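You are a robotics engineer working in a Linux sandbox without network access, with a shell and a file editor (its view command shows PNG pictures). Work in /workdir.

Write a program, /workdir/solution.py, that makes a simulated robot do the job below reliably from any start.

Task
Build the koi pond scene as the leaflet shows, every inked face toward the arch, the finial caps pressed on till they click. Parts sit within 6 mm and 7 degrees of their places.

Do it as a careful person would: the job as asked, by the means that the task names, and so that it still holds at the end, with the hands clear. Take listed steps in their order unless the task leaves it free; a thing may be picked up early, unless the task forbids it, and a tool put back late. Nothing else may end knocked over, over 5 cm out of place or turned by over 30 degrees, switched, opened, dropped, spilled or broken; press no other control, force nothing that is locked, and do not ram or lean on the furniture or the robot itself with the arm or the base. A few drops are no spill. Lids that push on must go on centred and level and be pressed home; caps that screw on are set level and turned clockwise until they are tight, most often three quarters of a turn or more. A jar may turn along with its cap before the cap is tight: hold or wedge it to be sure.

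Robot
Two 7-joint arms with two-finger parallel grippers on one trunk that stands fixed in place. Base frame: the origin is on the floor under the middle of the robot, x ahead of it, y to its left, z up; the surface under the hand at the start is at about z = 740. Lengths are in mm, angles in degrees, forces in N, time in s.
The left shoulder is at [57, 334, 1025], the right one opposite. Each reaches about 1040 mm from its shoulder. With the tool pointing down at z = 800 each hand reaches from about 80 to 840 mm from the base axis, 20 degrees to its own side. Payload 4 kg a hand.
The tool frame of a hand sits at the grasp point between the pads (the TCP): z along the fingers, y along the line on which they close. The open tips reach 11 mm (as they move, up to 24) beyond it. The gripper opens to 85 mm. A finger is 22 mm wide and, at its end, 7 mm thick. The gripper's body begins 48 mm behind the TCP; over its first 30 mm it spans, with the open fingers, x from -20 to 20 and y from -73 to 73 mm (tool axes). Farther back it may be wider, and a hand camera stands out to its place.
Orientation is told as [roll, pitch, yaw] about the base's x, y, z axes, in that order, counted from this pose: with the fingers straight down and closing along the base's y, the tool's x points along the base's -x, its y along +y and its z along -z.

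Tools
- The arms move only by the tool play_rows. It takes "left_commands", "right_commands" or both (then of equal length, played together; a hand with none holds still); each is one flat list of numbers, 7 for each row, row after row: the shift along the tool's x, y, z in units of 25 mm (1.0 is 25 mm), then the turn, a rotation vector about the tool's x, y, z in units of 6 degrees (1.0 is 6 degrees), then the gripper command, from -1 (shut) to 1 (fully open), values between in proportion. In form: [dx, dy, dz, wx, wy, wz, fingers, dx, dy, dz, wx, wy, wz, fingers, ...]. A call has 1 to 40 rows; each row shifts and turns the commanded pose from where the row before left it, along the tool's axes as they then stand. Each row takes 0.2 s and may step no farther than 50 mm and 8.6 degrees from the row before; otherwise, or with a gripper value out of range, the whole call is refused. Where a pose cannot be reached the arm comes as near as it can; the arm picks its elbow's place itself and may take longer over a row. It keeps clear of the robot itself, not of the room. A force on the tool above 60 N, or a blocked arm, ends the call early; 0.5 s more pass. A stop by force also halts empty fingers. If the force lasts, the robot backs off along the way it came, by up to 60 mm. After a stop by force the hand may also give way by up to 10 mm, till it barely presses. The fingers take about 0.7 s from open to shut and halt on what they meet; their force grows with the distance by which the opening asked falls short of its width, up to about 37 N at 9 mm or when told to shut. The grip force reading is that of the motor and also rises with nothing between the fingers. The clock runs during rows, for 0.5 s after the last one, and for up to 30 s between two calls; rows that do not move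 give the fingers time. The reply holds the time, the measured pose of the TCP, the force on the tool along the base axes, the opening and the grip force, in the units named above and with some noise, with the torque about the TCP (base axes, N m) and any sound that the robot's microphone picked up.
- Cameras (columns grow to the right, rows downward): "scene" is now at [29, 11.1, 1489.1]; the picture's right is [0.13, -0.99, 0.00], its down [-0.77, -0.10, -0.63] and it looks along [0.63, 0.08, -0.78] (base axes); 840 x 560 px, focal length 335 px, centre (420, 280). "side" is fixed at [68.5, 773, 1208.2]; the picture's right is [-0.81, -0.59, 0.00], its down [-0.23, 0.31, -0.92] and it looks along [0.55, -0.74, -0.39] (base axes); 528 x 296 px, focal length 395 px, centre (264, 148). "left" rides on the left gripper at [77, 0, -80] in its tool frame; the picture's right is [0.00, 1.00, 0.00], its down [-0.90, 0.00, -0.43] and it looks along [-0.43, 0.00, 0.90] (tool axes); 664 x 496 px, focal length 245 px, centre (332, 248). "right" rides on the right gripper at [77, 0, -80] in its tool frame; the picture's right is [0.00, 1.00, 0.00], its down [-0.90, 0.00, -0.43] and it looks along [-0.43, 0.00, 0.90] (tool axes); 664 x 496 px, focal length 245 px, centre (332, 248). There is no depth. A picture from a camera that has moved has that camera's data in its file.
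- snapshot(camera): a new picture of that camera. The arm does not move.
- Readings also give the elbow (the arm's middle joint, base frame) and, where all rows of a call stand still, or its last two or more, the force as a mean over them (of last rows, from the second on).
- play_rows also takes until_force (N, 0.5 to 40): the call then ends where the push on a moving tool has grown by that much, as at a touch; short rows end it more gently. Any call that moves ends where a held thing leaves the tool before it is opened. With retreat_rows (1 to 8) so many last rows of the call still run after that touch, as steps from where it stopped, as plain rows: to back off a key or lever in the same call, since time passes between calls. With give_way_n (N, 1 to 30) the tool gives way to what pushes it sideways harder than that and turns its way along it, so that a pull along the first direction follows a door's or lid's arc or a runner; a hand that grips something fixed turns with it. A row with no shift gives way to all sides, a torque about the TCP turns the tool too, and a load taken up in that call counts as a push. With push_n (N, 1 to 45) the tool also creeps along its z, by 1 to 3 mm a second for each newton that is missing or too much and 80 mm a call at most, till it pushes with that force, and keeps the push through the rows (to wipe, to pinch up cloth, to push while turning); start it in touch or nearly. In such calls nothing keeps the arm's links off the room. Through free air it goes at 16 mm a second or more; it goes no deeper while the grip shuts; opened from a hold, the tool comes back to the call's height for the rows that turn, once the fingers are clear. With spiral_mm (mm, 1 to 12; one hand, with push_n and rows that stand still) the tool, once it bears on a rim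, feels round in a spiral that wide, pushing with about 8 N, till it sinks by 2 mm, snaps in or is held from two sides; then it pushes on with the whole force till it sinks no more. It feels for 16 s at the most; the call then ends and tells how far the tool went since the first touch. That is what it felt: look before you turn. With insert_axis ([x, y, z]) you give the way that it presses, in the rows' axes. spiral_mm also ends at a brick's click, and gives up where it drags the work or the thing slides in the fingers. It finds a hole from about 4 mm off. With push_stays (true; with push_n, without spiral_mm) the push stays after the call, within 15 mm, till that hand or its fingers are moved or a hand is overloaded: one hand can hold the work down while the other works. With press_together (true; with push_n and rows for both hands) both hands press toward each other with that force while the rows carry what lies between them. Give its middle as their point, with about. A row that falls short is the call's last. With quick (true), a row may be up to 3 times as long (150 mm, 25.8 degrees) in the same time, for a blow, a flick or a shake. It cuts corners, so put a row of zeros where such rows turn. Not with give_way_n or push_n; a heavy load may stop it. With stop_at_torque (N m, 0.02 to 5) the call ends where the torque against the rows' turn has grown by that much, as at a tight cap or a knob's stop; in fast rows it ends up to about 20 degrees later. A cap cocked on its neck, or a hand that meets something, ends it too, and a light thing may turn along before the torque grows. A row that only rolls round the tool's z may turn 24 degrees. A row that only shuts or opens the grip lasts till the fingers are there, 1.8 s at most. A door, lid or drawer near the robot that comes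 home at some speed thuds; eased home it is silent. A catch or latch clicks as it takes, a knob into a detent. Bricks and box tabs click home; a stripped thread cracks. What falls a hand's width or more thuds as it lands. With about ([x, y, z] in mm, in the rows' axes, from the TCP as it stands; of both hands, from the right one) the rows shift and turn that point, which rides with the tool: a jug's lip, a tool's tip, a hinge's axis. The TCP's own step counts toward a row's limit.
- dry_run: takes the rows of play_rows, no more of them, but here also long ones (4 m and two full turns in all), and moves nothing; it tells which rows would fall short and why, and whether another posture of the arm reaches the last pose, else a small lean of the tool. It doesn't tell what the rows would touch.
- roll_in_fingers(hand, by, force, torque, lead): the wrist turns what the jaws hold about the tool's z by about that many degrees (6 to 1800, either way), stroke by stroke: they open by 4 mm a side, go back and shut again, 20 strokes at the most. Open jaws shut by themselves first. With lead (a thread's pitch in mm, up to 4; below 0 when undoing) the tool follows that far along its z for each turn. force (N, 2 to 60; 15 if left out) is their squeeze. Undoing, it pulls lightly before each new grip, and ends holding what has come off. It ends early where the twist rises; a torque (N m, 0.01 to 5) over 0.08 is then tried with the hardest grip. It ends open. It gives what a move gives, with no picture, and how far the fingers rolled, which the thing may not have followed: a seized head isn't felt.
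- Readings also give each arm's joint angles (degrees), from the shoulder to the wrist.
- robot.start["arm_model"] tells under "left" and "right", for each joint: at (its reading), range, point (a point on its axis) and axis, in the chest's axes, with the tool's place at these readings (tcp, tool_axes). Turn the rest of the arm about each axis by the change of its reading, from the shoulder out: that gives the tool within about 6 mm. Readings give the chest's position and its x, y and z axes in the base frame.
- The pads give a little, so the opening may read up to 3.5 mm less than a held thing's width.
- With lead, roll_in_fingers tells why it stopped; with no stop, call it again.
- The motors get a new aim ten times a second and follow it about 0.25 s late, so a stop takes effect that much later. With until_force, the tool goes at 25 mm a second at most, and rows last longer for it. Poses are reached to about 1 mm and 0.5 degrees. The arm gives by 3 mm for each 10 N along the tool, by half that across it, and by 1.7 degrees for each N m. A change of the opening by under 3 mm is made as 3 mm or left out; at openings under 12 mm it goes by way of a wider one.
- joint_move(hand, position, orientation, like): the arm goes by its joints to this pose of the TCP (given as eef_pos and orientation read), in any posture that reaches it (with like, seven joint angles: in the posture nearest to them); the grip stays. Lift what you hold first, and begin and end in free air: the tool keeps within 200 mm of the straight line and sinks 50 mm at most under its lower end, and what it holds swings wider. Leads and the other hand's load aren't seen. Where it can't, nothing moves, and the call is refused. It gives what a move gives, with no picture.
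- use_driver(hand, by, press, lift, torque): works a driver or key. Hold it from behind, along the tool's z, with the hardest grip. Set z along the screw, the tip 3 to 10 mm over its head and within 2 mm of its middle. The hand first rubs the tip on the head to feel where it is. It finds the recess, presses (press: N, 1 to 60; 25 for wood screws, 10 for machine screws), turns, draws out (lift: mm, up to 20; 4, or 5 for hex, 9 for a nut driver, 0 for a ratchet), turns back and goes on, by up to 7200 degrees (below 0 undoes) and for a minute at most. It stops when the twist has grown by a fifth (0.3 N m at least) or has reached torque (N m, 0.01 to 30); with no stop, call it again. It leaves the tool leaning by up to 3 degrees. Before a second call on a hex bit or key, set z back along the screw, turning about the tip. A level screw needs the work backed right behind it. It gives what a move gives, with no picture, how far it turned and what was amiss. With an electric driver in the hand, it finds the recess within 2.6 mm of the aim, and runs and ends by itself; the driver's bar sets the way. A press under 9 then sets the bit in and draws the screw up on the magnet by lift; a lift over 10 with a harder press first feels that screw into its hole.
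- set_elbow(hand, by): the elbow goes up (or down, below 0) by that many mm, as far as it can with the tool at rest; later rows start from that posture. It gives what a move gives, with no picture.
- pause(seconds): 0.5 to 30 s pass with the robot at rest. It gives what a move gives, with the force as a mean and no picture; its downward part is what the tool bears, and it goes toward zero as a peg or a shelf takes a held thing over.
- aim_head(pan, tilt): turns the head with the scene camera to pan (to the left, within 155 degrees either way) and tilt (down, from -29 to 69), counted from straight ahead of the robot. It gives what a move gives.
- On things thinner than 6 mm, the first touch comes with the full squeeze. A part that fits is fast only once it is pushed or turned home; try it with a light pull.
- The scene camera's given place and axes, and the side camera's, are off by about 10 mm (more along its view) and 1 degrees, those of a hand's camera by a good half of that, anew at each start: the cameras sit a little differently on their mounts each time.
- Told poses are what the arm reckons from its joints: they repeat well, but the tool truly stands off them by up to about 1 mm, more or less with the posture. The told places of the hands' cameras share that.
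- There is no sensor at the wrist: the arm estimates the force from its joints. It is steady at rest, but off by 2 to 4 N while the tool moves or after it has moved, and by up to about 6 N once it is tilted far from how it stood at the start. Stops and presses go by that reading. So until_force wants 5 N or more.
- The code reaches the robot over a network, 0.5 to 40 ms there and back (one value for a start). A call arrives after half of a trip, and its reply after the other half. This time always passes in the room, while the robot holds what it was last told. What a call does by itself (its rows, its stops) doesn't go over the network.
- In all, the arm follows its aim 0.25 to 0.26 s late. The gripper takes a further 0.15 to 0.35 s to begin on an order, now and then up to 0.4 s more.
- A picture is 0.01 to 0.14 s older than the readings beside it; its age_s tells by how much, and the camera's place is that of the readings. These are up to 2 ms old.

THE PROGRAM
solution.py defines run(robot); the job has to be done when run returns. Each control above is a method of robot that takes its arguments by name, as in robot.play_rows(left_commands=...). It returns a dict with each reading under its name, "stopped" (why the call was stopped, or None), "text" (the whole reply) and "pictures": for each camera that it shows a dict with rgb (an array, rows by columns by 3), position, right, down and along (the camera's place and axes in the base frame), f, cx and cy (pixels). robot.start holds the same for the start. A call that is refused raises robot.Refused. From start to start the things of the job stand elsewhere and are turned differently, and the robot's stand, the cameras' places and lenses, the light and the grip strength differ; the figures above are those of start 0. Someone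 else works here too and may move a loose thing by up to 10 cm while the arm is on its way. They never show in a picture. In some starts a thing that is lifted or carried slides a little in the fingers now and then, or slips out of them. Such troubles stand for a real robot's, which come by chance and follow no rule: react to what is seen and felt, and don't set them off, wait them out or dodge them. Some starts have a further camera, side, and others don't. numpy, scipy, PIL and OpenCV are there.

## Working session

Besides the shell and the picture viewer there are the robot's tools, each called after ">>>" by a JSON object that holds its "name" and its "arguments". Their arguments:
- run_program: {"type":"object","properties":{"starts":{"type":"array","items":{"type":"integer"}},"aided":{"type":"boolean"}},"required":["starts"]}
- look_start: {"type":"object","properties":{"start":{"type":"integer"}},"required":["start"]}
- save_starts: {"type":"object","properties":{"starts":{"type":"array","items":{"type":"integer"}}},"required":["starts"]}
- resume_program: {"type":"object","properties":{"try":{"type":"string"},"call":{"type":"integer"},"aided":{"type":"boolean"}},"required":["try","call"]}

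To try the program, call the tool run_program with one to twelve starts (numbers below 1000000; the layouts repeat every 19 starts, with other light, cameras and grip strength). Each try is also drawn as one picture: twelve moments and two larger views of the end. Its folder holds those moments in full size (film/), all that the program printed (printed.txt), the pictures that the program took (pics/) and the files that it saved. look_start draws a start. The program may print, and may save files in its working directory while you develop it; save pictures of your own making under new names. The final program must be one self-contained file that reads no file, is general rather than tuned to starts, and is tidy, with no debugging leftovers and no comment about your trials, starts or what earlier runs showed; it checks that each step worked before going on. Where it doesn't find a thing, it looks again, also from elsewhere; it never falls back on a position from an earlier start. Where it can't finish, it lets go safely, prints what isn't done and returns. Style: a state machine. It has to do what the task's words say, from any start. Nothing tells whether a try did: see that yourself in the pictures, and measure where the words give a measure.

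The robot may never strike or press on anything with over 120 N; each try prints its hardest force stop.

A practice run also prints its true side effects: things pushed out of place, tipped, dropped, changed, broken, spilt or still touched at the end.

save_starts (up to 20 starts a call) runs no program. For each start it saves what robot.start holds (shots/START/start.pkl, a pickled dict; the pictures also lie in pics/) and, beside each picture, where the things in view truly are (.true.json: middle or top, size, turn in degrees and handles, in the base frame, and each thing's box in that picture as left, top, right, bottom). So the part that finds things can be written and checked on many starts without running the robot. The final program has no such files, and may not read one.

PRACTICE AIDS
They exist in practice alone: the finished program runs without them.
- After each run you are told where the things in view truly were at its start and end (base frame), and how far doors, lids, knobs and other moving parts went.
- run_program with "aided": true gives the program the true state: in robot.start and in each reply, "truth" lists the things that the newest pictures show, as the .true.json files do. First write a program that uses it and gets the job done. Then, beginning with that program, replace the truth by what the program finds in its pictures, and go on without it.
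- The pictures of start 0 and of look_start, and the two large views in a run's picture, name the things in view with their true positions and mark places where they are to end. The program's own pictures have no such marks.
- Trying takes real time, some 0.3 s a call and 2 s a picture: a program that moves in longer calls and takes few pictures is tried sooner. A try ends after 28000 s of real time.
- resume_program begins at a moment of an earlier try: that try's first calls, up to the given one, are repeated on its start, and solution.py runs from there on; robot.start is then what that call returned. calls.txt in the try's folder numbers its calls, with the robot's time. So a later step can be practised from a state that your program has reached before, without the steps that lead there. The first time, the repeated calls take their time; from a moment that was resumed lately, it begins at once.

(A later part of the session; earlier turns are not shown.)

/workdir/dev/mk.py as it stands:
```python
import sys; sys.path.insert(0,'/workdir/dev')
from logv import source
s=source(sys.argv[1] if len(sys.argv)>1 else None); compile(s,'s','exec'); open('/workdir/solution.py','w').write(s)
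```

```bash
                yield height / 100, frame(spot, turn((0, 0, side * yaw)) @ R) @ frame(-self.part.model.middle)
        return self.best(self.meetings(poses))

    def resting(self):
        """A free place on the mat for the held part, if possible one from which it can be taken in the usual way."""
        scene, part, arm, options = self.scene, self.part, self.scene.holder, []
        rests = [*part.rests[:1], np.eye(3)] if len(part.rests) else [scene.pose(part)[:3, :3]]
        R = min(rests, key=lambda R: (R @ scene.grasp[:3, 2])[2])
        others = cKDTree(scene.obstacles(part))
        usual = [(taker, hold, self.seatings(taker, hold)) for taker in scene.rig.arms for hold in part.usual_holds(taker)]
        for x, y, yaw in mesh(-140, span(-240, 160, 80), span(0, 330, 30)):
            pose = frame(put(scene.base, (x, y, 0)), turn((0, 0, yaw)) @ R) @ frame(-part.model.middle)
            pose[2, 3] += scene.ground - put(pose, part.model.cloud)[:, 2].min()
            T, free = pose @ scene.grasp, others.query(put(pose, part.model.cloud))[0].min()
            if arm.slack(T) > 10 and free > 5 and self.room(min(round(scene.width + part.spare), OPEN))(T) > -1:
                options.append((min(free, 30) / 3, pose, [(arm, T)]))
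                options += [(min(free, 30) / 3 + 10 + first + second, pose, there + here + [(arm, T)]) for taker, hold, seatings in usual if seatings
                            for first, _, here in self.pickings(pose, taker, hold)[:1] for second, _, there in seatings]
        return self.best(options)


'''
s=s.replace('class Planner:','''def backed(T, hold, distance):
    """The tool's pose that far before it gets to a hold: from above for the usual holds, else along the fingers."""
    way = unit((0, 0, 1) - T[2, 1] * T[:3, 1]) if hold.kind == 'usual' else -T[:3, 2]
    return frame(distance * way) @ T


class Planner:''')
open('src/e_scene.py','w').write(s)
sub('src/d_parts.py','POST_TOP, PEG_TOP =','MAT = 4.0                                     # how thick the mat under the kit is\nPOST_TOP, PEG_TOP =')
sub('src/d_models.py','''    def pattern(self''','''    def faced(self, views, pose, hidden):
        """The pose, or the one with the other face forward if the face in sight is patterned or plain when it should not be."""
        grain, share = np.array([self.pattern(view, pose, hidden) for view in views]).T
        k = share.argmax()
        if share[k] < 0.1 or (grain[k] > 0.03) == (put(inv(pose), views[k].eye)[0] < 0):
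            return pose
        turned = self.refine(views, pose @ spin(z=180), np.ones(6), hidden)
        return turned if self.agreement(views, turned, hidden) > self.agreement(views, pose, hidden) - 0.12 else pose

    def pattern(self''')
sub('src/d_models.py','''    def outline(self, view''','''    def faced(self, views, pose, hidden):
        return pose

    def outline(self, view''')
sub('src/b_vis.py','if doubt > 3 and not self.filled else None','if doubt > 3 else None')
E
cat > src/f_eyes.py <<'E'
# ---------------------------------------------------------------- looking for things

FOUND = 0.42                                  # the score from which a match counts
ANY_WAY = np.full(6, 4.0)                     # how a loose thing may be moved for a closer fit
ON_GROUND = np.array([3, 3, 0, 0, 0, 3.0])    # the same if it lies at a known height


class Scout:
    """Finds the base and the parts with the hands' cameras."""
    RACK_VIEWS = [(-10, 250, (330, 45, 0)), (60, 280, (230, 50, -10)), (20, 250, (300, 35, 20)), (-50, 250, (300, 55, -20)), (0, 300, (420, 50, 0))]
    GROUND_VIEWS = [(-150, -120, (330, 65, 0)), (130, -250, (300, 75, 0)), (-150, 150, (330, 65, 0)), (-120, -380, (330, 70, 0)),
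                    (0, -130, (280, 80, 0)), (0, 140, (280, 80, 0)), (50, -420, (330, 70, 0)), (0, 400, (330, 70, 0))]

    def __init__(self, scene, pilot):
        self.scene, self.pilot, self.rig = scene, pilot, scene.rig

    def look_at(self, point, spots, subject=None):
        """Pictures of a point from the free hand on its side."""
        arm = self.rig.left if put(inv(self.scene.base), point)[1] > 60 else self.rig.right
        poses = [looking(point, *spot) for spot in spots]
        if self.scene.holder is arm or min(arm.slack(T) for T in poses) < min(self.rig.other(arm).slack(T) for T in poses) - 150:
            arm = self.rig.other(arm)
        self.pilot.make_room(arm, *poses)
        return [view for view in (self.pilot.watch(arm, point, spot, subject) for spot in spots) if view]

    def seek(self, views, part, turns, low, high, free=ANY_WAY):
        """The part's pose within a region, as Model.sweep takes it, or None."""
        hidden = self.scene.sight(part)
        pose, score = part.model.seek(views, turns, low, high, free, hidden, [self.scene.taken(view, part) for view in views])
        return part.model.faced(views, pose, hidden) if score > part.sure else None

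    def scan_rack(self, side):
        """Finds the parts that stand in the rack on one side of the base; gives those that it found."""
        parts = [part for part in self.scene.parts if isinstance(part, Cutout) and part.side == side and self.scene.pose(part) is None]
        for x, y, spot in self.RACK_VIEWS:
            if all(part.seen is not None for part in parts):
                break
            for view, part in itertools.product(self.look_at(put(self.scene.base, (x, y * side, 35)), [spot]), parts[::-1]):
                if part.seen is None:
                    part.seen = self.find_standing(view, part)
        found = [part for part in parts if part.seen is not None]
        for first, second in itertools.combinations(found, 2):
            if first.model is second.model and first.seen[1, 3] > second.seen[1, 3]:
                first.seen, second.seen = second.seen, first.seen     # the outer twin goes to the far seat
        return found

    def find_standing(self, view, part):
        """Where a part stands in its rack, or None."""
        taken = cKDTree([pose[:3, 3] for _, pose in self.scene.known()] or [(0, 0, 0)])
        batches = [self.scene.base @ twist(mesh(x + span(-45, 45, 2.5), part.side * (y + span(-45, 45, 2.5)), -RACK, 0, 0, 0))
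                   for x in (-160, -70, 20, 110) for y in (175, 265, 355)]
        batches = [poses[taken.query(poses[:, :3, 3])[0] > 35] for poses in batches]
        pose, score = part.shown.match([view], batches, np.array([3, 3, 0, 0, 0, 0]), self.scene.sight(part, self.scene.top - RACK))
        return pose if score > FOUND else None

    def scan_ground(self, views):
        """Looks for the beam and the caps from one place after the other, till all are known."""
        for x, y, spot in views:
            parts = [part for part in self.scene.parts if len(part.rests) and self.scene.pose(part) is None]
            point = put(self.scene.base, (x, y, -BASE_SIZE[2]))
            for view, part in itertools.product(self.look_at(point, [spot]) if parts else (), parts):
                reach = np.array([150, 230, 0]) + part.model.size / 2 * np.array([1, 1, 0])
                part.seen = self.seek([view], part, part.rests, point - reach, point + reach, ON_GROUND)

    def find_again(self, view, part, reach):
        """Looks for a part within some mm of where it was last seen, at the same height; True if it is there."""
        loose, R, steps = part.strayed or len(part.rests), part.seen[:3, :3], span(-reach, reach, 1.5)
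        free = ON_GROUND * (1, 1, 1, 1, 1, 1 if loose else 0.1)
        rise = 0 if loose else self.scene.top - RACK - part.seen[2, 3]
        pose, score = part.shown.match([view], [twist(mesh(steps, steps, rise, 0, 0, 0)) @ part.seen], np.r_[free[:3] @ R ** 2, free[3:] @ R ** 2],
                                       self.scene.sight(part, -np.inf if loose else self.scene.top - RACK))
        if score > FOUND:
            part.seen = pose
        return score > FOUND

    def find_in_rack(self, part):
        """Takes a close look at a part in its rack; True if it is there."""
        spots = (220, 45, 0), (250, 55, -25 * part.side)
        return any(self.find_again(view, part, 12) for spot in spots for view in self.look_at(put(part.seen, part.model.middle), [spot], part))

    def find_loose(self, part, point):
        """The pose of a part that lies, leans or stands about a point, or None."""
        distance, ground = np.clip(part.model.size + 170, 200, 280), self.scene.ground
        spots = [(distance, 82, 0), (distance, 52, 55), (distance, 35, 0), (distance, 52, -55)][:4 if part.strayed else 2]
        views = self.look_at(np.r_[point[:2], ground + (30 if part.strayed else 10)], spots)
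        reach = 100 + part.model.size / 2
        if len(views) < 2:
            return None
        for low, high in ((-6, 50), (50, 160)) if part.strayed else ((-MAT - 1, 1),):
            pose = self.seek(views, part, part.attitudes() if part.strayed else part.rests, np.r_[point[:2] - reach, ground + low],
                             np.r_[point[:2] + reach, ground + high], ANY_WAY if part.strayed else ON_GROUND + (0, 0, 3, 0, 0, 0))
            if pose is not None:
                return pose
        return None

    def find_seated(self, view, part):
        """Where a picture shows the part at its seat, or None."""
        seat, hidden = self.scene.base @ part.seat, self.scene.sight(part, self.scene.top)
        low, high = (part.model.match([view], [seat @ twist(mesh(0, span(-3, 3, 1.5), heights, 0, 0, 0))], part.play, hidden)
                     for heights in (0, span(4, 14, 2)))
        pose, score = high if high[1] > low[1] + 0.15 else low
        return pose if score > FOUND else None

    def gauge(self, views):
        """Measures how far the held part has slid between the fingers."""
        part, tool, hidden = self.scene.held, self.scene.holder.pose, self.scene.sight(self.scene.held, self.scene.top)
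        pad = shift(z=TIP - 8)
        step = np.clip(200 / part.model.size, 1, 5)
        for far, wide in (4.5, 3 * step), (18, 24):
            slides = span(-far, far, 1.5 if far < 5 else 2)
            batches = [tool @ pad @ twist(mesh(slides, 0, slides, 0, roll, 0)) @ inv(self.scene.grasp @ pad) for roll in span(-wide, wide, step)]
            pose, score = part.model.match(views, batches, part.play, hidden)
            if score > FOUND + (0.1 if far < 5 else 0):
                self.scene.grasp = inv(part.model.faced(views, pose, hidden) if part.strayed else pose) @ tool
                return
        raise Trouble(f'the {part.name} is not seen in the fingers')

    def gauge_afresh(self, views):
        """Measures how the held part sits in the fingers, however it may have tipped."""
        part, tool = self.scene.held, self.scene.holder.pose
        pose = self.scene.pose(part)
        X = put(pose, part.model.cloud)
        turns = turn(mesh(*[(-10, 0, 10)] * 3))[:, None] @ turn(np.outer(span(-75, 75, 15), tool[:3, 1])) @ pose[:3, :3]
        margin = part.model.size / 2
        pose = self.seek(views, part, turns.reshape(-1, 3, 3), X.min(0) - margin, np.r_[X.max(0)[:2] + margin, X[:, 2].min() + 40])
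        if pose is None:
            raise Trouble(f'the {part.name} is not seen in the fingers')
        self.scene.grasp = inv(pose) @ tool


E
rm src/f_job.py; cat > src/g_job.py <<'E'
# ---------------------------------------------------------------- the job

HOVER = 14.0                                  # how high a part waits over its hole
SLOT_TRIES = [(0, 0), (1.4, 0), (-1.4, 0), (0, 1.4), (0, -1.4), (2.8, 0), (-2.8, 0)]
PEG_TRIES = [(0, 0), (-3, 0), (3, 0), (0, 3), (0, -3), (-6, 0), (-3, 3), (-3, -3), (3, 3), (3, -3), (-9, 0), (6, 0)]
MOST_FAILURES = 8                             # with one part
MOST_STEPS = 50                               # at one go


class Job:
    """The state machine: each state is a method that returns the next state."""

    def __init__(self, robot):
        self.rig = Rig(robot)
        self.scene = Scene(self.rig)
        self.pilot = Pilot(self.scene)
        self.scout = Scout(self.scene, self.pilot)
        self.tracker = self.rig.tracker
        self.part = self.arm = self.hold = self.offset = self.about = None
        self.steps = self.misses = self.clicks = 0

    def run(self):
        state = self.find_base
        while state:
            try:
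                self.steps += 1
                if self.steps > MOST_STEPS:
                    raise Trouble(f'the {self.part.name} takes too many steps')
                state = state()
            except (Trouble, self.rig.robot.Refused) as trouble:
                state = self.recover(trouble)

    @property
    def planner(self):
        return Planner(self.scene, self.part)

    @property
    def seat(self):
        return self.scene.base @ self.part.seat @ spin(z=self.about)

    @property
    def height(self):
        """How far the held part is above its seat."""
        return (inv(self.seat) @ self.scene.pose(self.part))[2, 3]

    def over_seat(self, height, offset=(0, 0)):
        """The tool's pose with the part's lower end that high over its hole."""
        return self.seat @ shift(*offset, self.part.depth + height) @ self.scene.grasp

    # ---- getting to know the table

    def find_base(self):
        for arm in self.rig.arms:
            arm.grip(OPEN)
            home = self.pilot.lay_by(arm)
            arm.swing(home, arm.posture(home, EASY)[0])
        for arm, x, y in [(self.rig.right, 560, 0), (self.rig.left, 520, 150), (self.rig.right, 450, -200), (self.rig.left, 650, 250)]:
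            view = self.pilot.watch(arm, (x, y, 760), (430, 65, 0))
            rough = view and find_base(view, 765)
            if rough is not None:
                self.tracker.place_base(rough)
                self.tracker.update(arm, view)
                if self.tracker.agrees:
                    return self.survey
            self.tracker.placed = False
            self.pilot.park(arm)
        raise Trouble('the base is not to be seen')

    def survey(self):
        """Each hand calibrates itself on the base and finds the parts on its side."""
        for arm in self.rig.right, self.rig.left:
            for spot in (280, 62, 0), (290, 45, -50 * arm.side), (250, 35, 20 * arm.side), (230, 30, -15 * arm.side):
                self.watch_base(arm, spot)
            found = self.scout.scan_rack(arm.side)
            if found:
                self.scene.outline_rack(found)
            if arm is self.rig.right:
                self.scout.scan_ground(Scout.GROUND_VIEWS[:2])
            for y, lean in (40, 50), (0, 15):
                if self.pilot.reach(arm, [self.scene.base @ pinch(y * arm.side, 110, lean, arm.side)], OPEN):
                    arm.look()
            self.pilot.park(arm)
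        return self.choose

    def watch_base(self, arm, spot):
        """Looks at the base, and finds it anew if it has been moved."""
        if self.pilot.watch(arm, self.scene.base[:3, 3], spot) and self.tracker.lost:
            self.tracker.loosen(50, 10)
            self.pilot.watch(arm, self.scene.base[:3, 3], (330, 70, 0))

    # ---- finding and taking a part

    def choose(self):
        """The next part of the leaflet; one that keeps failing waits for the others of its stage."""
        missing = [part for part in self.scene.parts if not part.seated]
        ready = [part for part in missing if part.failures < MOST_FAILURES and all(other.stage in (0, part.stage) for other in missing if other.stage < part.stage)]
        self.part, self.steps, self.misses = min(ready, key=lambda part: (part.stage, part.failures // 4), default=None), 0, 0
        return self.locate if self.part else self.finish

    def locate(self):
        """Takes a close look at where the part should be."""
        part = self.part
        if part.seen is not None:
            part.near = put(part.seen, part.model.middle)
            if not part.strayed and not len(part.rests):
                if self.scout.find_in_rack(part):
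                    return self.plan
                part.lose(part.near)
        part.seen = None if part.near is None else self.scout.find_loose(part, part.near)
        return self.search if part.seen is None else self.plan

    def search(self):
        """Looks for the part from more and more places."""
        part = self.part
        if len(part.rests):
            self.scout.scan_ground(Scout.GROUND_VIEWS)
        elif not part.strayed:
            self.scout.scan_rack(part.side)
        if part.seen is not None and self.steps < 10:
            return self.locate
        part.lose(put(self.scene.base, (0, 250 * getattr(part, 'side', -1), 0)) if part.near is None else part.near)
        for step in [(0, 0, 0), (-140, 0, 0), (0, 140, 0), (0, -140, 0), (120, 0, 0)][part.failures % 2:]:
            part.seen = self.scout.find_loose(part, part.near + step)
            if part.seen is not None:
                return self.plan
        part.failures += 2
        raise Trouble(f'the {part.name} is not to be seen')

    def plan(self):
        """Chooses the hand and the hold that leave the most room."""
        part = self.part
        if not isinstance(part, Cap) and any(max(apart(twin, self.scene.base @ part.seat)) < 3 for twin in part.twins(part.seen)):
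            return self.tick_off
        choice = self.planner.taking(part.seen)
        if choice is None:
            part.failures += 1
            raise Trouble(f'there is no way to hold the {part.name}')
        self.arm, self.hold, part.seen, self.offset = choice
        return self.pick

    def pick(self):
        part, arm, hold = self.part, self.arm, self.hold
        opening = min(hold.width + part.spare, OPEN)
        in_view = hold.width > Cutout.width + 1 and (part.strayed or len(part.rests))

        def before(distance):
            return backed(part.seen @ hold.pose @ shift(y=self.offset), hold, distance)
        self.pilot.make_room(arm, before(0), before(60))
        if not self.pilot.travel(arm, [before(60 if in_view else 22 if hold.kind == 'usual' else 40)], opening, then=[before(0)]):
            raise Trouble(f'the {part.name} is out of reach')
        if abs(arm.opening - opening) > 2:
            arm.grip(opening)
        if in_view:
            if not self.scout.find_again(arm.look(), part, 6) and self.misses < 2:
                self.misses += 1
                return self.locate
            arm.go(before(22), step=12)
        if hold.kind == 'edges':              # down to what it lies on, then up by as much as the tips sink in closing
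            sink = tip_at(hold.width) - tip_at(opening)
            arm.steer(before(-6 - sink), step=3, until_force=6)
            arm.steer(arm.pose @ shift(z=-sink))
        else:
            arm.steer(before(0), step=5, until_force=12)
        depth = (inv(before(0)) @ arm.pose)[2, 3]
        if apart(before(0), arm.pose)[0] > 4 and depth < 0:
            arm.steer(before(30), step=8)
            part.lose(part.near)
            raise Trouble(f'the fingers met something at the {part.name}')
        arm.grip(0)
        leeway = 5 if hold.kind in ('edges', 'aside') else 0
        if not max(hold.width - 4 - leeway, 1) < arm.opening < hold.width + 2.5 + leeway:
            arm.grip(opening)
            arm.steer(before(30), step=8)
            raise Trouble(f'the fingers missed the {part.name}')
        self.scene.take(part, arm, hold.pose @ shift(z=depth * (hold.kind == 'edges')))
        part.shown, self.misses = part.model, 0
        came = arm.go(shift(z=TAB + 8) @ arm.pose, step=4 if part.strayed else 6)
        self.scene.check_hold()
        if not came:
            raise Trouble(f'the {part.name} did not come up')
        return self.consider

    # ---- taking it in another way

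    def consider(self):
        """Goes on to the seat if the part can be set in as it is held."""
        planner = self.planner
        self.about = planner.best(planner.seatings(self.arm, self.hold._replace(pose=self.scene.grasp)))
        return self.regrip if self.about is None else self.carry

    def regrip(self):
        return self.set_down if isinstance(self.part, Cap) else self.present

    def present(self):
        """Holds the part out to the other hand, which measures how it sits."""
        part, taker = self.part, self.rig.other(self.arm)
        self.pilot.park(taker)
        choice = self.planner.meeting()
        if choice is None or not self.pilot.travel(self.arm, [choice[2] @ self.scene.grasp]):
            raise Trouble(f'the hands cannot meet at the {part.name}')
        pose, grasp = self.scene.pose(part), self.scene.grasp
        x, y, _ = (pose @ choice[1])[:3, 1]
        azimuth = np.degrees(np.arctan2(y, x) if x + y * self.arm.side > 0 else np.arctan2(-y, -x))
        spots = (230, 20, azimuth + 25 * self.arm.side), (230, 40, azimuth - 25 * self.arm.side)
        views = [view for view in (self.pilot.watch(taker, put(pose, part.model.middle), spot, part) for spot in spots) if view]
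        if len(views) < 2:
            raise Trouble(f'the free hand cannot see the {part.name}')
        self.scout.gauge_afresh(views)
        return self.present if apart(grasp, self.scene.grasp)[1] > 25 else self.hand_over

    def hand_over(self):
        part, giver, taker, planner = self.part, self.arm, self.rig.other(self.arm), self.planner
        choice = planner.best(planner.meetings(lambda T: [(0, self.scene.pose(part))]))
        if choice is None:
            raise Trouble(f'the free hand cannot take the {part.name}')
        hold, T, pose = choice
        opening = hold.width + 20
        if not self.pilot.travel(taker, [pose @ T @ shift(z=-60)], opening, then=[pose @ T]):
            raise Trouble(f'the free hand cannot get to the {part.name}')
        taker.grip(opening)
        self.scene.check_hold()
        if taker.go(pose @ T, step=5, until_force=8):
            taker.grip(0)
        if not max(hold.width - 4, 1) < taker.opening < hold.width + 2.5:
            taker.grip(opening)
            taker.steer(pose @ T @ shift(z=-60), step=10)
            raise Trouble(f'the free hand missed the {part.name}')
        giver.grip(min(self.scene.width + 12, OPEN))
        self.scene.take(part, taker, hold.pose)
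        self.arm, self.hold = taker, hold
        giver.go(giver.pose @ shift(z=-70), step=10)
        self.pilot.park(giver)
        return self.consider

    def set_down(self):
        """Lays the part on the mat."""
        part, arm, pose = self.part, self.arm, self.planner.resting()
        self.pilot.park(self.rig.other(arm))
        if pose is None or not self.pilot.travel(arm, [shift(z=25) @ pose @ self.scene.grasp], then=[pose @ self.scene.grasp]):
            raise Trouble(f'there is no place for the {part.name}')
        arm.steer(shift(z=-6) @ pose @ self.scene.grasp, step=3, until_force=6)
        self.scene.check_hold()
        self.let_go()
        part.seen, part.strayed = pose, not len(part.rests) or pose[2, 2] > 0.5
        return self.locate if part.failures < MOST_FAILURES else self.choose

    def let_go(self):
        self.arm.grip(min(self.scene.width + 9.5, OPEN))
        self.scene.held = self.scene.holder = None
        self.arm.go(shift(z=25) @ self.arm.pose, step=8)

    # ---- setting it in

    def carry(self):
        if not self.part.spots:
            self.pilot.park(self.rig.other(self.arm))
        self.pilot.make_room(self.arm, self.over_seat(12), self.over_seat(80), between(self.arm.pose, self.over_seat(80), 0.7))
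        if not self.pilot.travel(self.arm, [self.over_seat(HOVER)], then=[self.over_seat(-self.part.depth)]):
            raise Trouble(f'there is no way to the seat of the {self.part.name}')
        return self.feel if isinstance(self.part, Cap) else self.align

    def align(self):
        """The free hand measures how the part hangs over its seat."""
        part, observer, grasp = self.part, self.rig.other(self.arm), self.scene.grasp
        self.tracker.loosen(0.4, 0.15)
        own = self.arm.look()
        point = put(self.seat, (0, 0, np.clip(part.model.high[2] / 3, 10, 25)))
        views = [view for view in (self.pilot.watch(observer, point, spot, part) for spot in part.spots) if view]
        self.scene.check_hold()
        if not views:
            raise Trouble('the free hand cannot see the seat')
        if self.tracker.lost:
            self.pilot.travel(self.arm, [self.pilot.lay_by(self.arm, self.arm.pose)])
            self.watch_base(observer, (280, 62, 0))
            self.pilot.park(observer)
            return self.consider
        self.scout.gauge(views + [own] * isinstance(part, Beam))
        return self.consider if max(apart(grasp, self.scene.grasp)) > 7 else self.insert

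    def lower(self, offset, start, end):
        """Comes down over the seat till the part touches something or is at the end height; gives its height."""
        arm, depth = self.arm, self.part.depth
        arm.steer(self.over_seat(start + 2, offset), step=4, angle=2)
        for _ in range(4):
            miss = put(self.seat, (*offset, 0)) - put(self.scene.pose(self.part), (0, 0, min(self.part.model.low[2], 0)))
            if norm(miss[:2]) < 0.55:
                break
            arm.steer(shift(*0.75 * miss[:2], (depth + start - self.height) / 2) @ arm.pose)
        arm.steer(shift(z=end - self.height) @ arm.pose, step=2, until_force=6)
        self.scene.check_hold()
        return self.height

    def lift(self):
        self.arm.steer(shift(z=self.part.depth + HOVER - self.height) @ self.arm.pose, step=4)
        self.scene.check_hold()

    def insert(self):
        part = self.part
        if self.lower(SLOT_TRIES[self.misses % len(SLOT_TRIES)], 3, 0.8) < part.depth - 5:
            if not isinstance(part, Post):
                self.scout.gauge([self.rig.other(self.arm).look()])
            ends = put(inv(self.seat) @ self.scene.pose(part), mesh(0, (part.model.low[1], part.model.high[1]), 0))
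            if ends[:, 2].max() < part.depth - 5:
                return self.release
        self.misses += 1
        self.lift()
        if self.misses % 9 == 0:
            raise Trouble(f'the {part.name} does not go in')
        return self.align

    def feel(self):
        """Finds the peg by touch: a cap sinks much deeper where it slips over it."""
        self.arm.look()
        self.clicks, heights = self.rig.clicks, []
        for offset in PEG_TRIES:
            heights.append(self.lower(offset, 10, -1))
            best = int(np.argmin(heights))
            if heights[best] < max(*heights, self.part.depth + 1.5) - 3.5:
                if best < len(heights) - 1:
                    self.lift()
                    self.lower(PEG_TRIES[best], 10, -1)
                return self.press
            self.lift()
        raise Trouble(f'the {self.part.name} does not find its peg')

    def press(self):
        """Presses a cap on till it clicks."""
        if self.rig.clicks == self.clicks:
            self.arm.steer(shift(z=-25) @ self.arm.pose, step=1.5, until_force=25)
            self.arm.steer(self.arm.pose)
        self.scene.check_hold()
        return self.release

    def release(self):
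        self.let_go()
        self.part.seated = True
        return self.press_home if isinstance(self.part, Cap) and self.rig.clicks == self.clicks else self.check

    def press_home(self):
        """Presses from above, with the fingertips on the shoulder of a cap that has not clicked."""
        part, arm = self.part, self.arm
        poses = [self.scene.base @ part.seat @ shift(z=40) @ spin(z=yaw) @ DOWN @ shift(z=-TIP) for yaw in (0, 90 * arm.side)]
        if self.pilot.travel(arm, poses, 10):
            arm.grip(10)
            for force in 25, 38:
                if self.rig.clicks == self.clicks:
                    arm.steer(self.scene.base @ part.seat @ shift(z=5) @ frame(R=arm.pose[:3, :3]) @ shift(z=-TIP), step=1.5, until_force=force)
                    arm.steer(shift(z=15) @ arm.pose, step=5)
        if self.rig.clicks == self.clicks:
            part.lose(put(self.seat, part.model.middle))
            raise Trouble(f'the {part.name} does not click')
        return self.check

    def check(self):
        """Makes sure that the part stands in its seat."""
        part, observer = self.part, self.rig.other(self.arm) if self.part.spots else self.arm
        self.tracker.filled.add(part.hole)
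        point = put(self.seat, part.model.middle)
        pose = self.scout.find_seated(observer.look(), part)
        for spot in (240, 40, 25 * observer.side), (240, 25, -20 * observer.side):
            if pose is None:
                view = self.pilot.watch(observer, point, spot, part)
                pose = view and self.scout.find_seated(view, part)
        if pose is None:
            part.strayed = True
            pose = self.scout.find_loose(part, point)
        if pose is None:
            print(f'The {part.name} went in by the feel of it, but is not to be seen.')
        elif not isinstance(part, Cap) and apart(pose, self.seat)[0] > 4.5 or apart(pose, self.seat)[0] > 15:
            self.tracker.filled.discard(part.hole)
            part.lose(put(pose, part.model.middle))
            raise Trouble(f'the {part.name} is not in its seat')
        return self.tick_off

    def tick_off(self):
        self.part.seated = True
        self.tracker.filled.add(self.part.hole)
        return self.choose

    # ---- trouble and the end

    def recover(self, trouble):
        """Tries again, with another grip if need be; in the end the part is laid aside."""
        print(f'Trouble: {trouble}.')
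        part, self.steps = self.part, 0
        if part is None:
            print('The scene is not built.')
            return None
        part.failures += 1
        if self.scene.held is None:
            return self.choose
        if part.failures > MOST_FAILURES + 2:
            return self.give_up
        if part.failures >= MOST_FAILURES:
            return self.set_down
        return self.consider if part.failures % 2 and not isinstance(part, Cap) else self.regrip

    def give_up(self):
        """Lowers the part onto whatever lies below it."""
        self.arm.steer(shift(z=-300) @ self.arm.pose, step=5, until_force=6)
        self.part.seen = self.scene.pose(self.part)
        self.let_go()
        return self.choose

    def finish(self):
        self.part = None
        for arm in self.rig.arms:
            self.pilot.park(arm)
        missing = [part.name for part in self.scene.parts if not part.seated]
        print('Not done: ' + ', '.join(missing) if missing else 'The scene is built.')


def run(robot):
    Job(robot).run()
E
PYTHONPATH=dev:$PYTHONPATH python - <<'E'
from ed import sub
sub('src/e_scene.py','''    def travel(self''','''    def make_room(self, arm, *poses):
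        """Parks the other hand if it is in the way of a hand at these poses."""
        other = self.scene.rig.other(arm)
        theirs, mine = cKDTree(put(other.pose, hand_cloud(other.opening, 20.0))), hand_cloud(30, 20.0)
        if min(theirs.query(put(T, mine))[0].min() for T in poses) < 35:
            self.park(other)

    def travel(self''')
sub('src/b_vis.py','''    def place_base(''','''    @property
    def lost(self):
        """Whether the last picture should have shown the base well, but did not."""
        return self.expected > 50 and self.support < 0.25 * self.expected

    def place_base(''')
sub('src/d_parts.py','''    shown = None                              # its looks in the rack, if they differ
''','''    shown = None                              # its looks in the rack, if they differ
    sure = 0.45                               # the score from which it counts as found where it may be anywhere
''')
sub('src/d_parts.py','''    turns = range(-180, 180, 15)
''','''    turns, sure = range(-180, 180, 15), 0.6
''')
E
sed -n '/def measure/,/def update/p' src/b_vis.py | tail -5
```

```text
        offset[:m] -= np.repeat(offset[:m].reshape(-1, 2).mean(1), 2)
        offset[m:] += np.where(facing, 0.7, 0.15)     # shade makes the border seem to lie farther in
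        return X[good], (pixels + offset[:, None] * n)[good], n[good], in_sight.sum()

    def update(self, arm, view):
```

```bash
cd /workdir; wc -l src/*.py dev/rec.py dev/fake.py dev/mk.py; cat src/a_geo.py
```

```text
   109 src/a_geo.py
   253 src/b_vis.py
   199 src/c_arm.py
   297 src/d_models.py
   260 src/d_parts.py
   377 src/e_scene.py
   130 src/f_eyes.py
   414 src/g_job.py
    93 dev/rec.py
   124 dev/fake.py
     3 dev/mk.py
  2259 total
"""Builds the koi pond scene with two arms.

Lengths are in mm, angles in degrees. Poses are 4x4 matrices in the robot's base frame.
One hand carries a part while the camera of the other hand measures how it hangs over its place.
"""
import collections
import functools
import itertools
from types import SimpleNamespace

import cv2
import numpy as np
from scipy.spatial import ConvexHull, cKDTree
from scipy.spatial.transform import Rotation

inv = np.linalg.inv
norm = np.linalg.norm


# ---------------------------------------------------------------- geometry

def turn(v):
    """Rotation matrix (or matrices) of a rotation vector."""
    return Rotation.from_rotvec(np.array(v, float), degrees=True).as_matrix()


def turn_of(R):
    """Rotation vector of a rotation matrix or a pose."""
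    return Rotation.from_matrix(R[:3, :3]).as_rotvec(degrees=True)


def frame(p=(0, 0, 0), R=np.eye(3)):
    T = np.eye(4)
    T[:3, :3], T[:3, 3] = R, p
    return T


def twist(v):
    """Pose (or poses) of a shift v[:3] and a rotation vector v[3:]."""
    v = np.asarray(v, float)
    T = np.zeros(v.shape[:-1] + (4, 4))
    T[..., :3, :3], T[..., :3, 3], T[..., 3, 3] = turn(v[..., 3:]), v[..., :3], 1
    return T


def shift(x=0.0, y=0.0, z=0.0):
    return frame((x, y, z))


def spin(x=0.0, y=0.0, z=0.0):
    return frame(R=turn((x, y, z)))


def put(T, X):
    """Points X as seen from outside the frame (or frames) T."""
    return np.asarray(X, float) @ np.swapaxes(T[..., :3, :3], -1, -2) + (T[..., None, :3, 3] if T.ndim > 2 else T[:3, 3])


def unit(v):
    return v / np.maximum(norm(v, axis=-1, keepdims=True), 1e-9)


def span(low, high, step):
    return np.linspace(low, high, int(round((high - low) / step)) + 1)


def mesh(*axes):
    """All combinations of the values on the axes, one to a row."""
    return np.stack(np.meshgrid(*[np.atleast_1d(a).astype(float) for a in axes], indexing='ij'), -1).reshape(-1, len(axes))


def between(A, B, t):
    """The pose that share of the way from A to B."""
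    return frame(A[:3, 3] + t * (B[:3, 3] - A[:3, 3]), A[:3, :3] @ turn(t * turn_of(inv(A) @ B)))


def apart(A, B):
    """The distance and the angle between two poses."""
    return norm(A[:3, 3] - B[:3, 3]), norm(turn_of(inv(A) @ B))


def box_cloud(box, step):
    """Points on a box, which is given by its low and its high corner."""
    X = mesh(*[span(low, high, min(step, high - low)) for low, high in zip(*box)])
    return X[((X == box[0]) | (X == box[1])).any(1)]


def box_gap(boxes, X, most):
    """The least distance from points to boxes, up to a bound; it is below 0 if a point lies within."""
    X = X[((X > boxes[:, 0].min(0) - most) & (X < boxes[:, 1].max(0) + most)).all(1)]
    outside = np.maximum(boxes[:, :1] - X, X - boxes[:, 1:])
    return (norm(np.maximum(outside, 0), axis=2) + np.minimum(outside.max(2), 0)).min(initial=most)


def boxes_hide(boxes, eye, X):
    """Which of the points lie behind any of the boxes."""
    d = np.where(np.abs(X - eye) < 1e-6, 1e-6, X - eye)
    a, b = (boxes[:, :1] - eye) / d, (boxes[:, 1:] - eye) / d
    near, far = np.minimum(a, b).max(2), np.maximum(a, b).min(2)
    return ((near < far) & (near > 0) & (near < 1)).any(0)


DOWN = frame(R=np.diag([-1.0, 1.0, -1.0]))    # the tool with its fingers straight down


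class Trouble(Exception):
    """A step did not work."""
```

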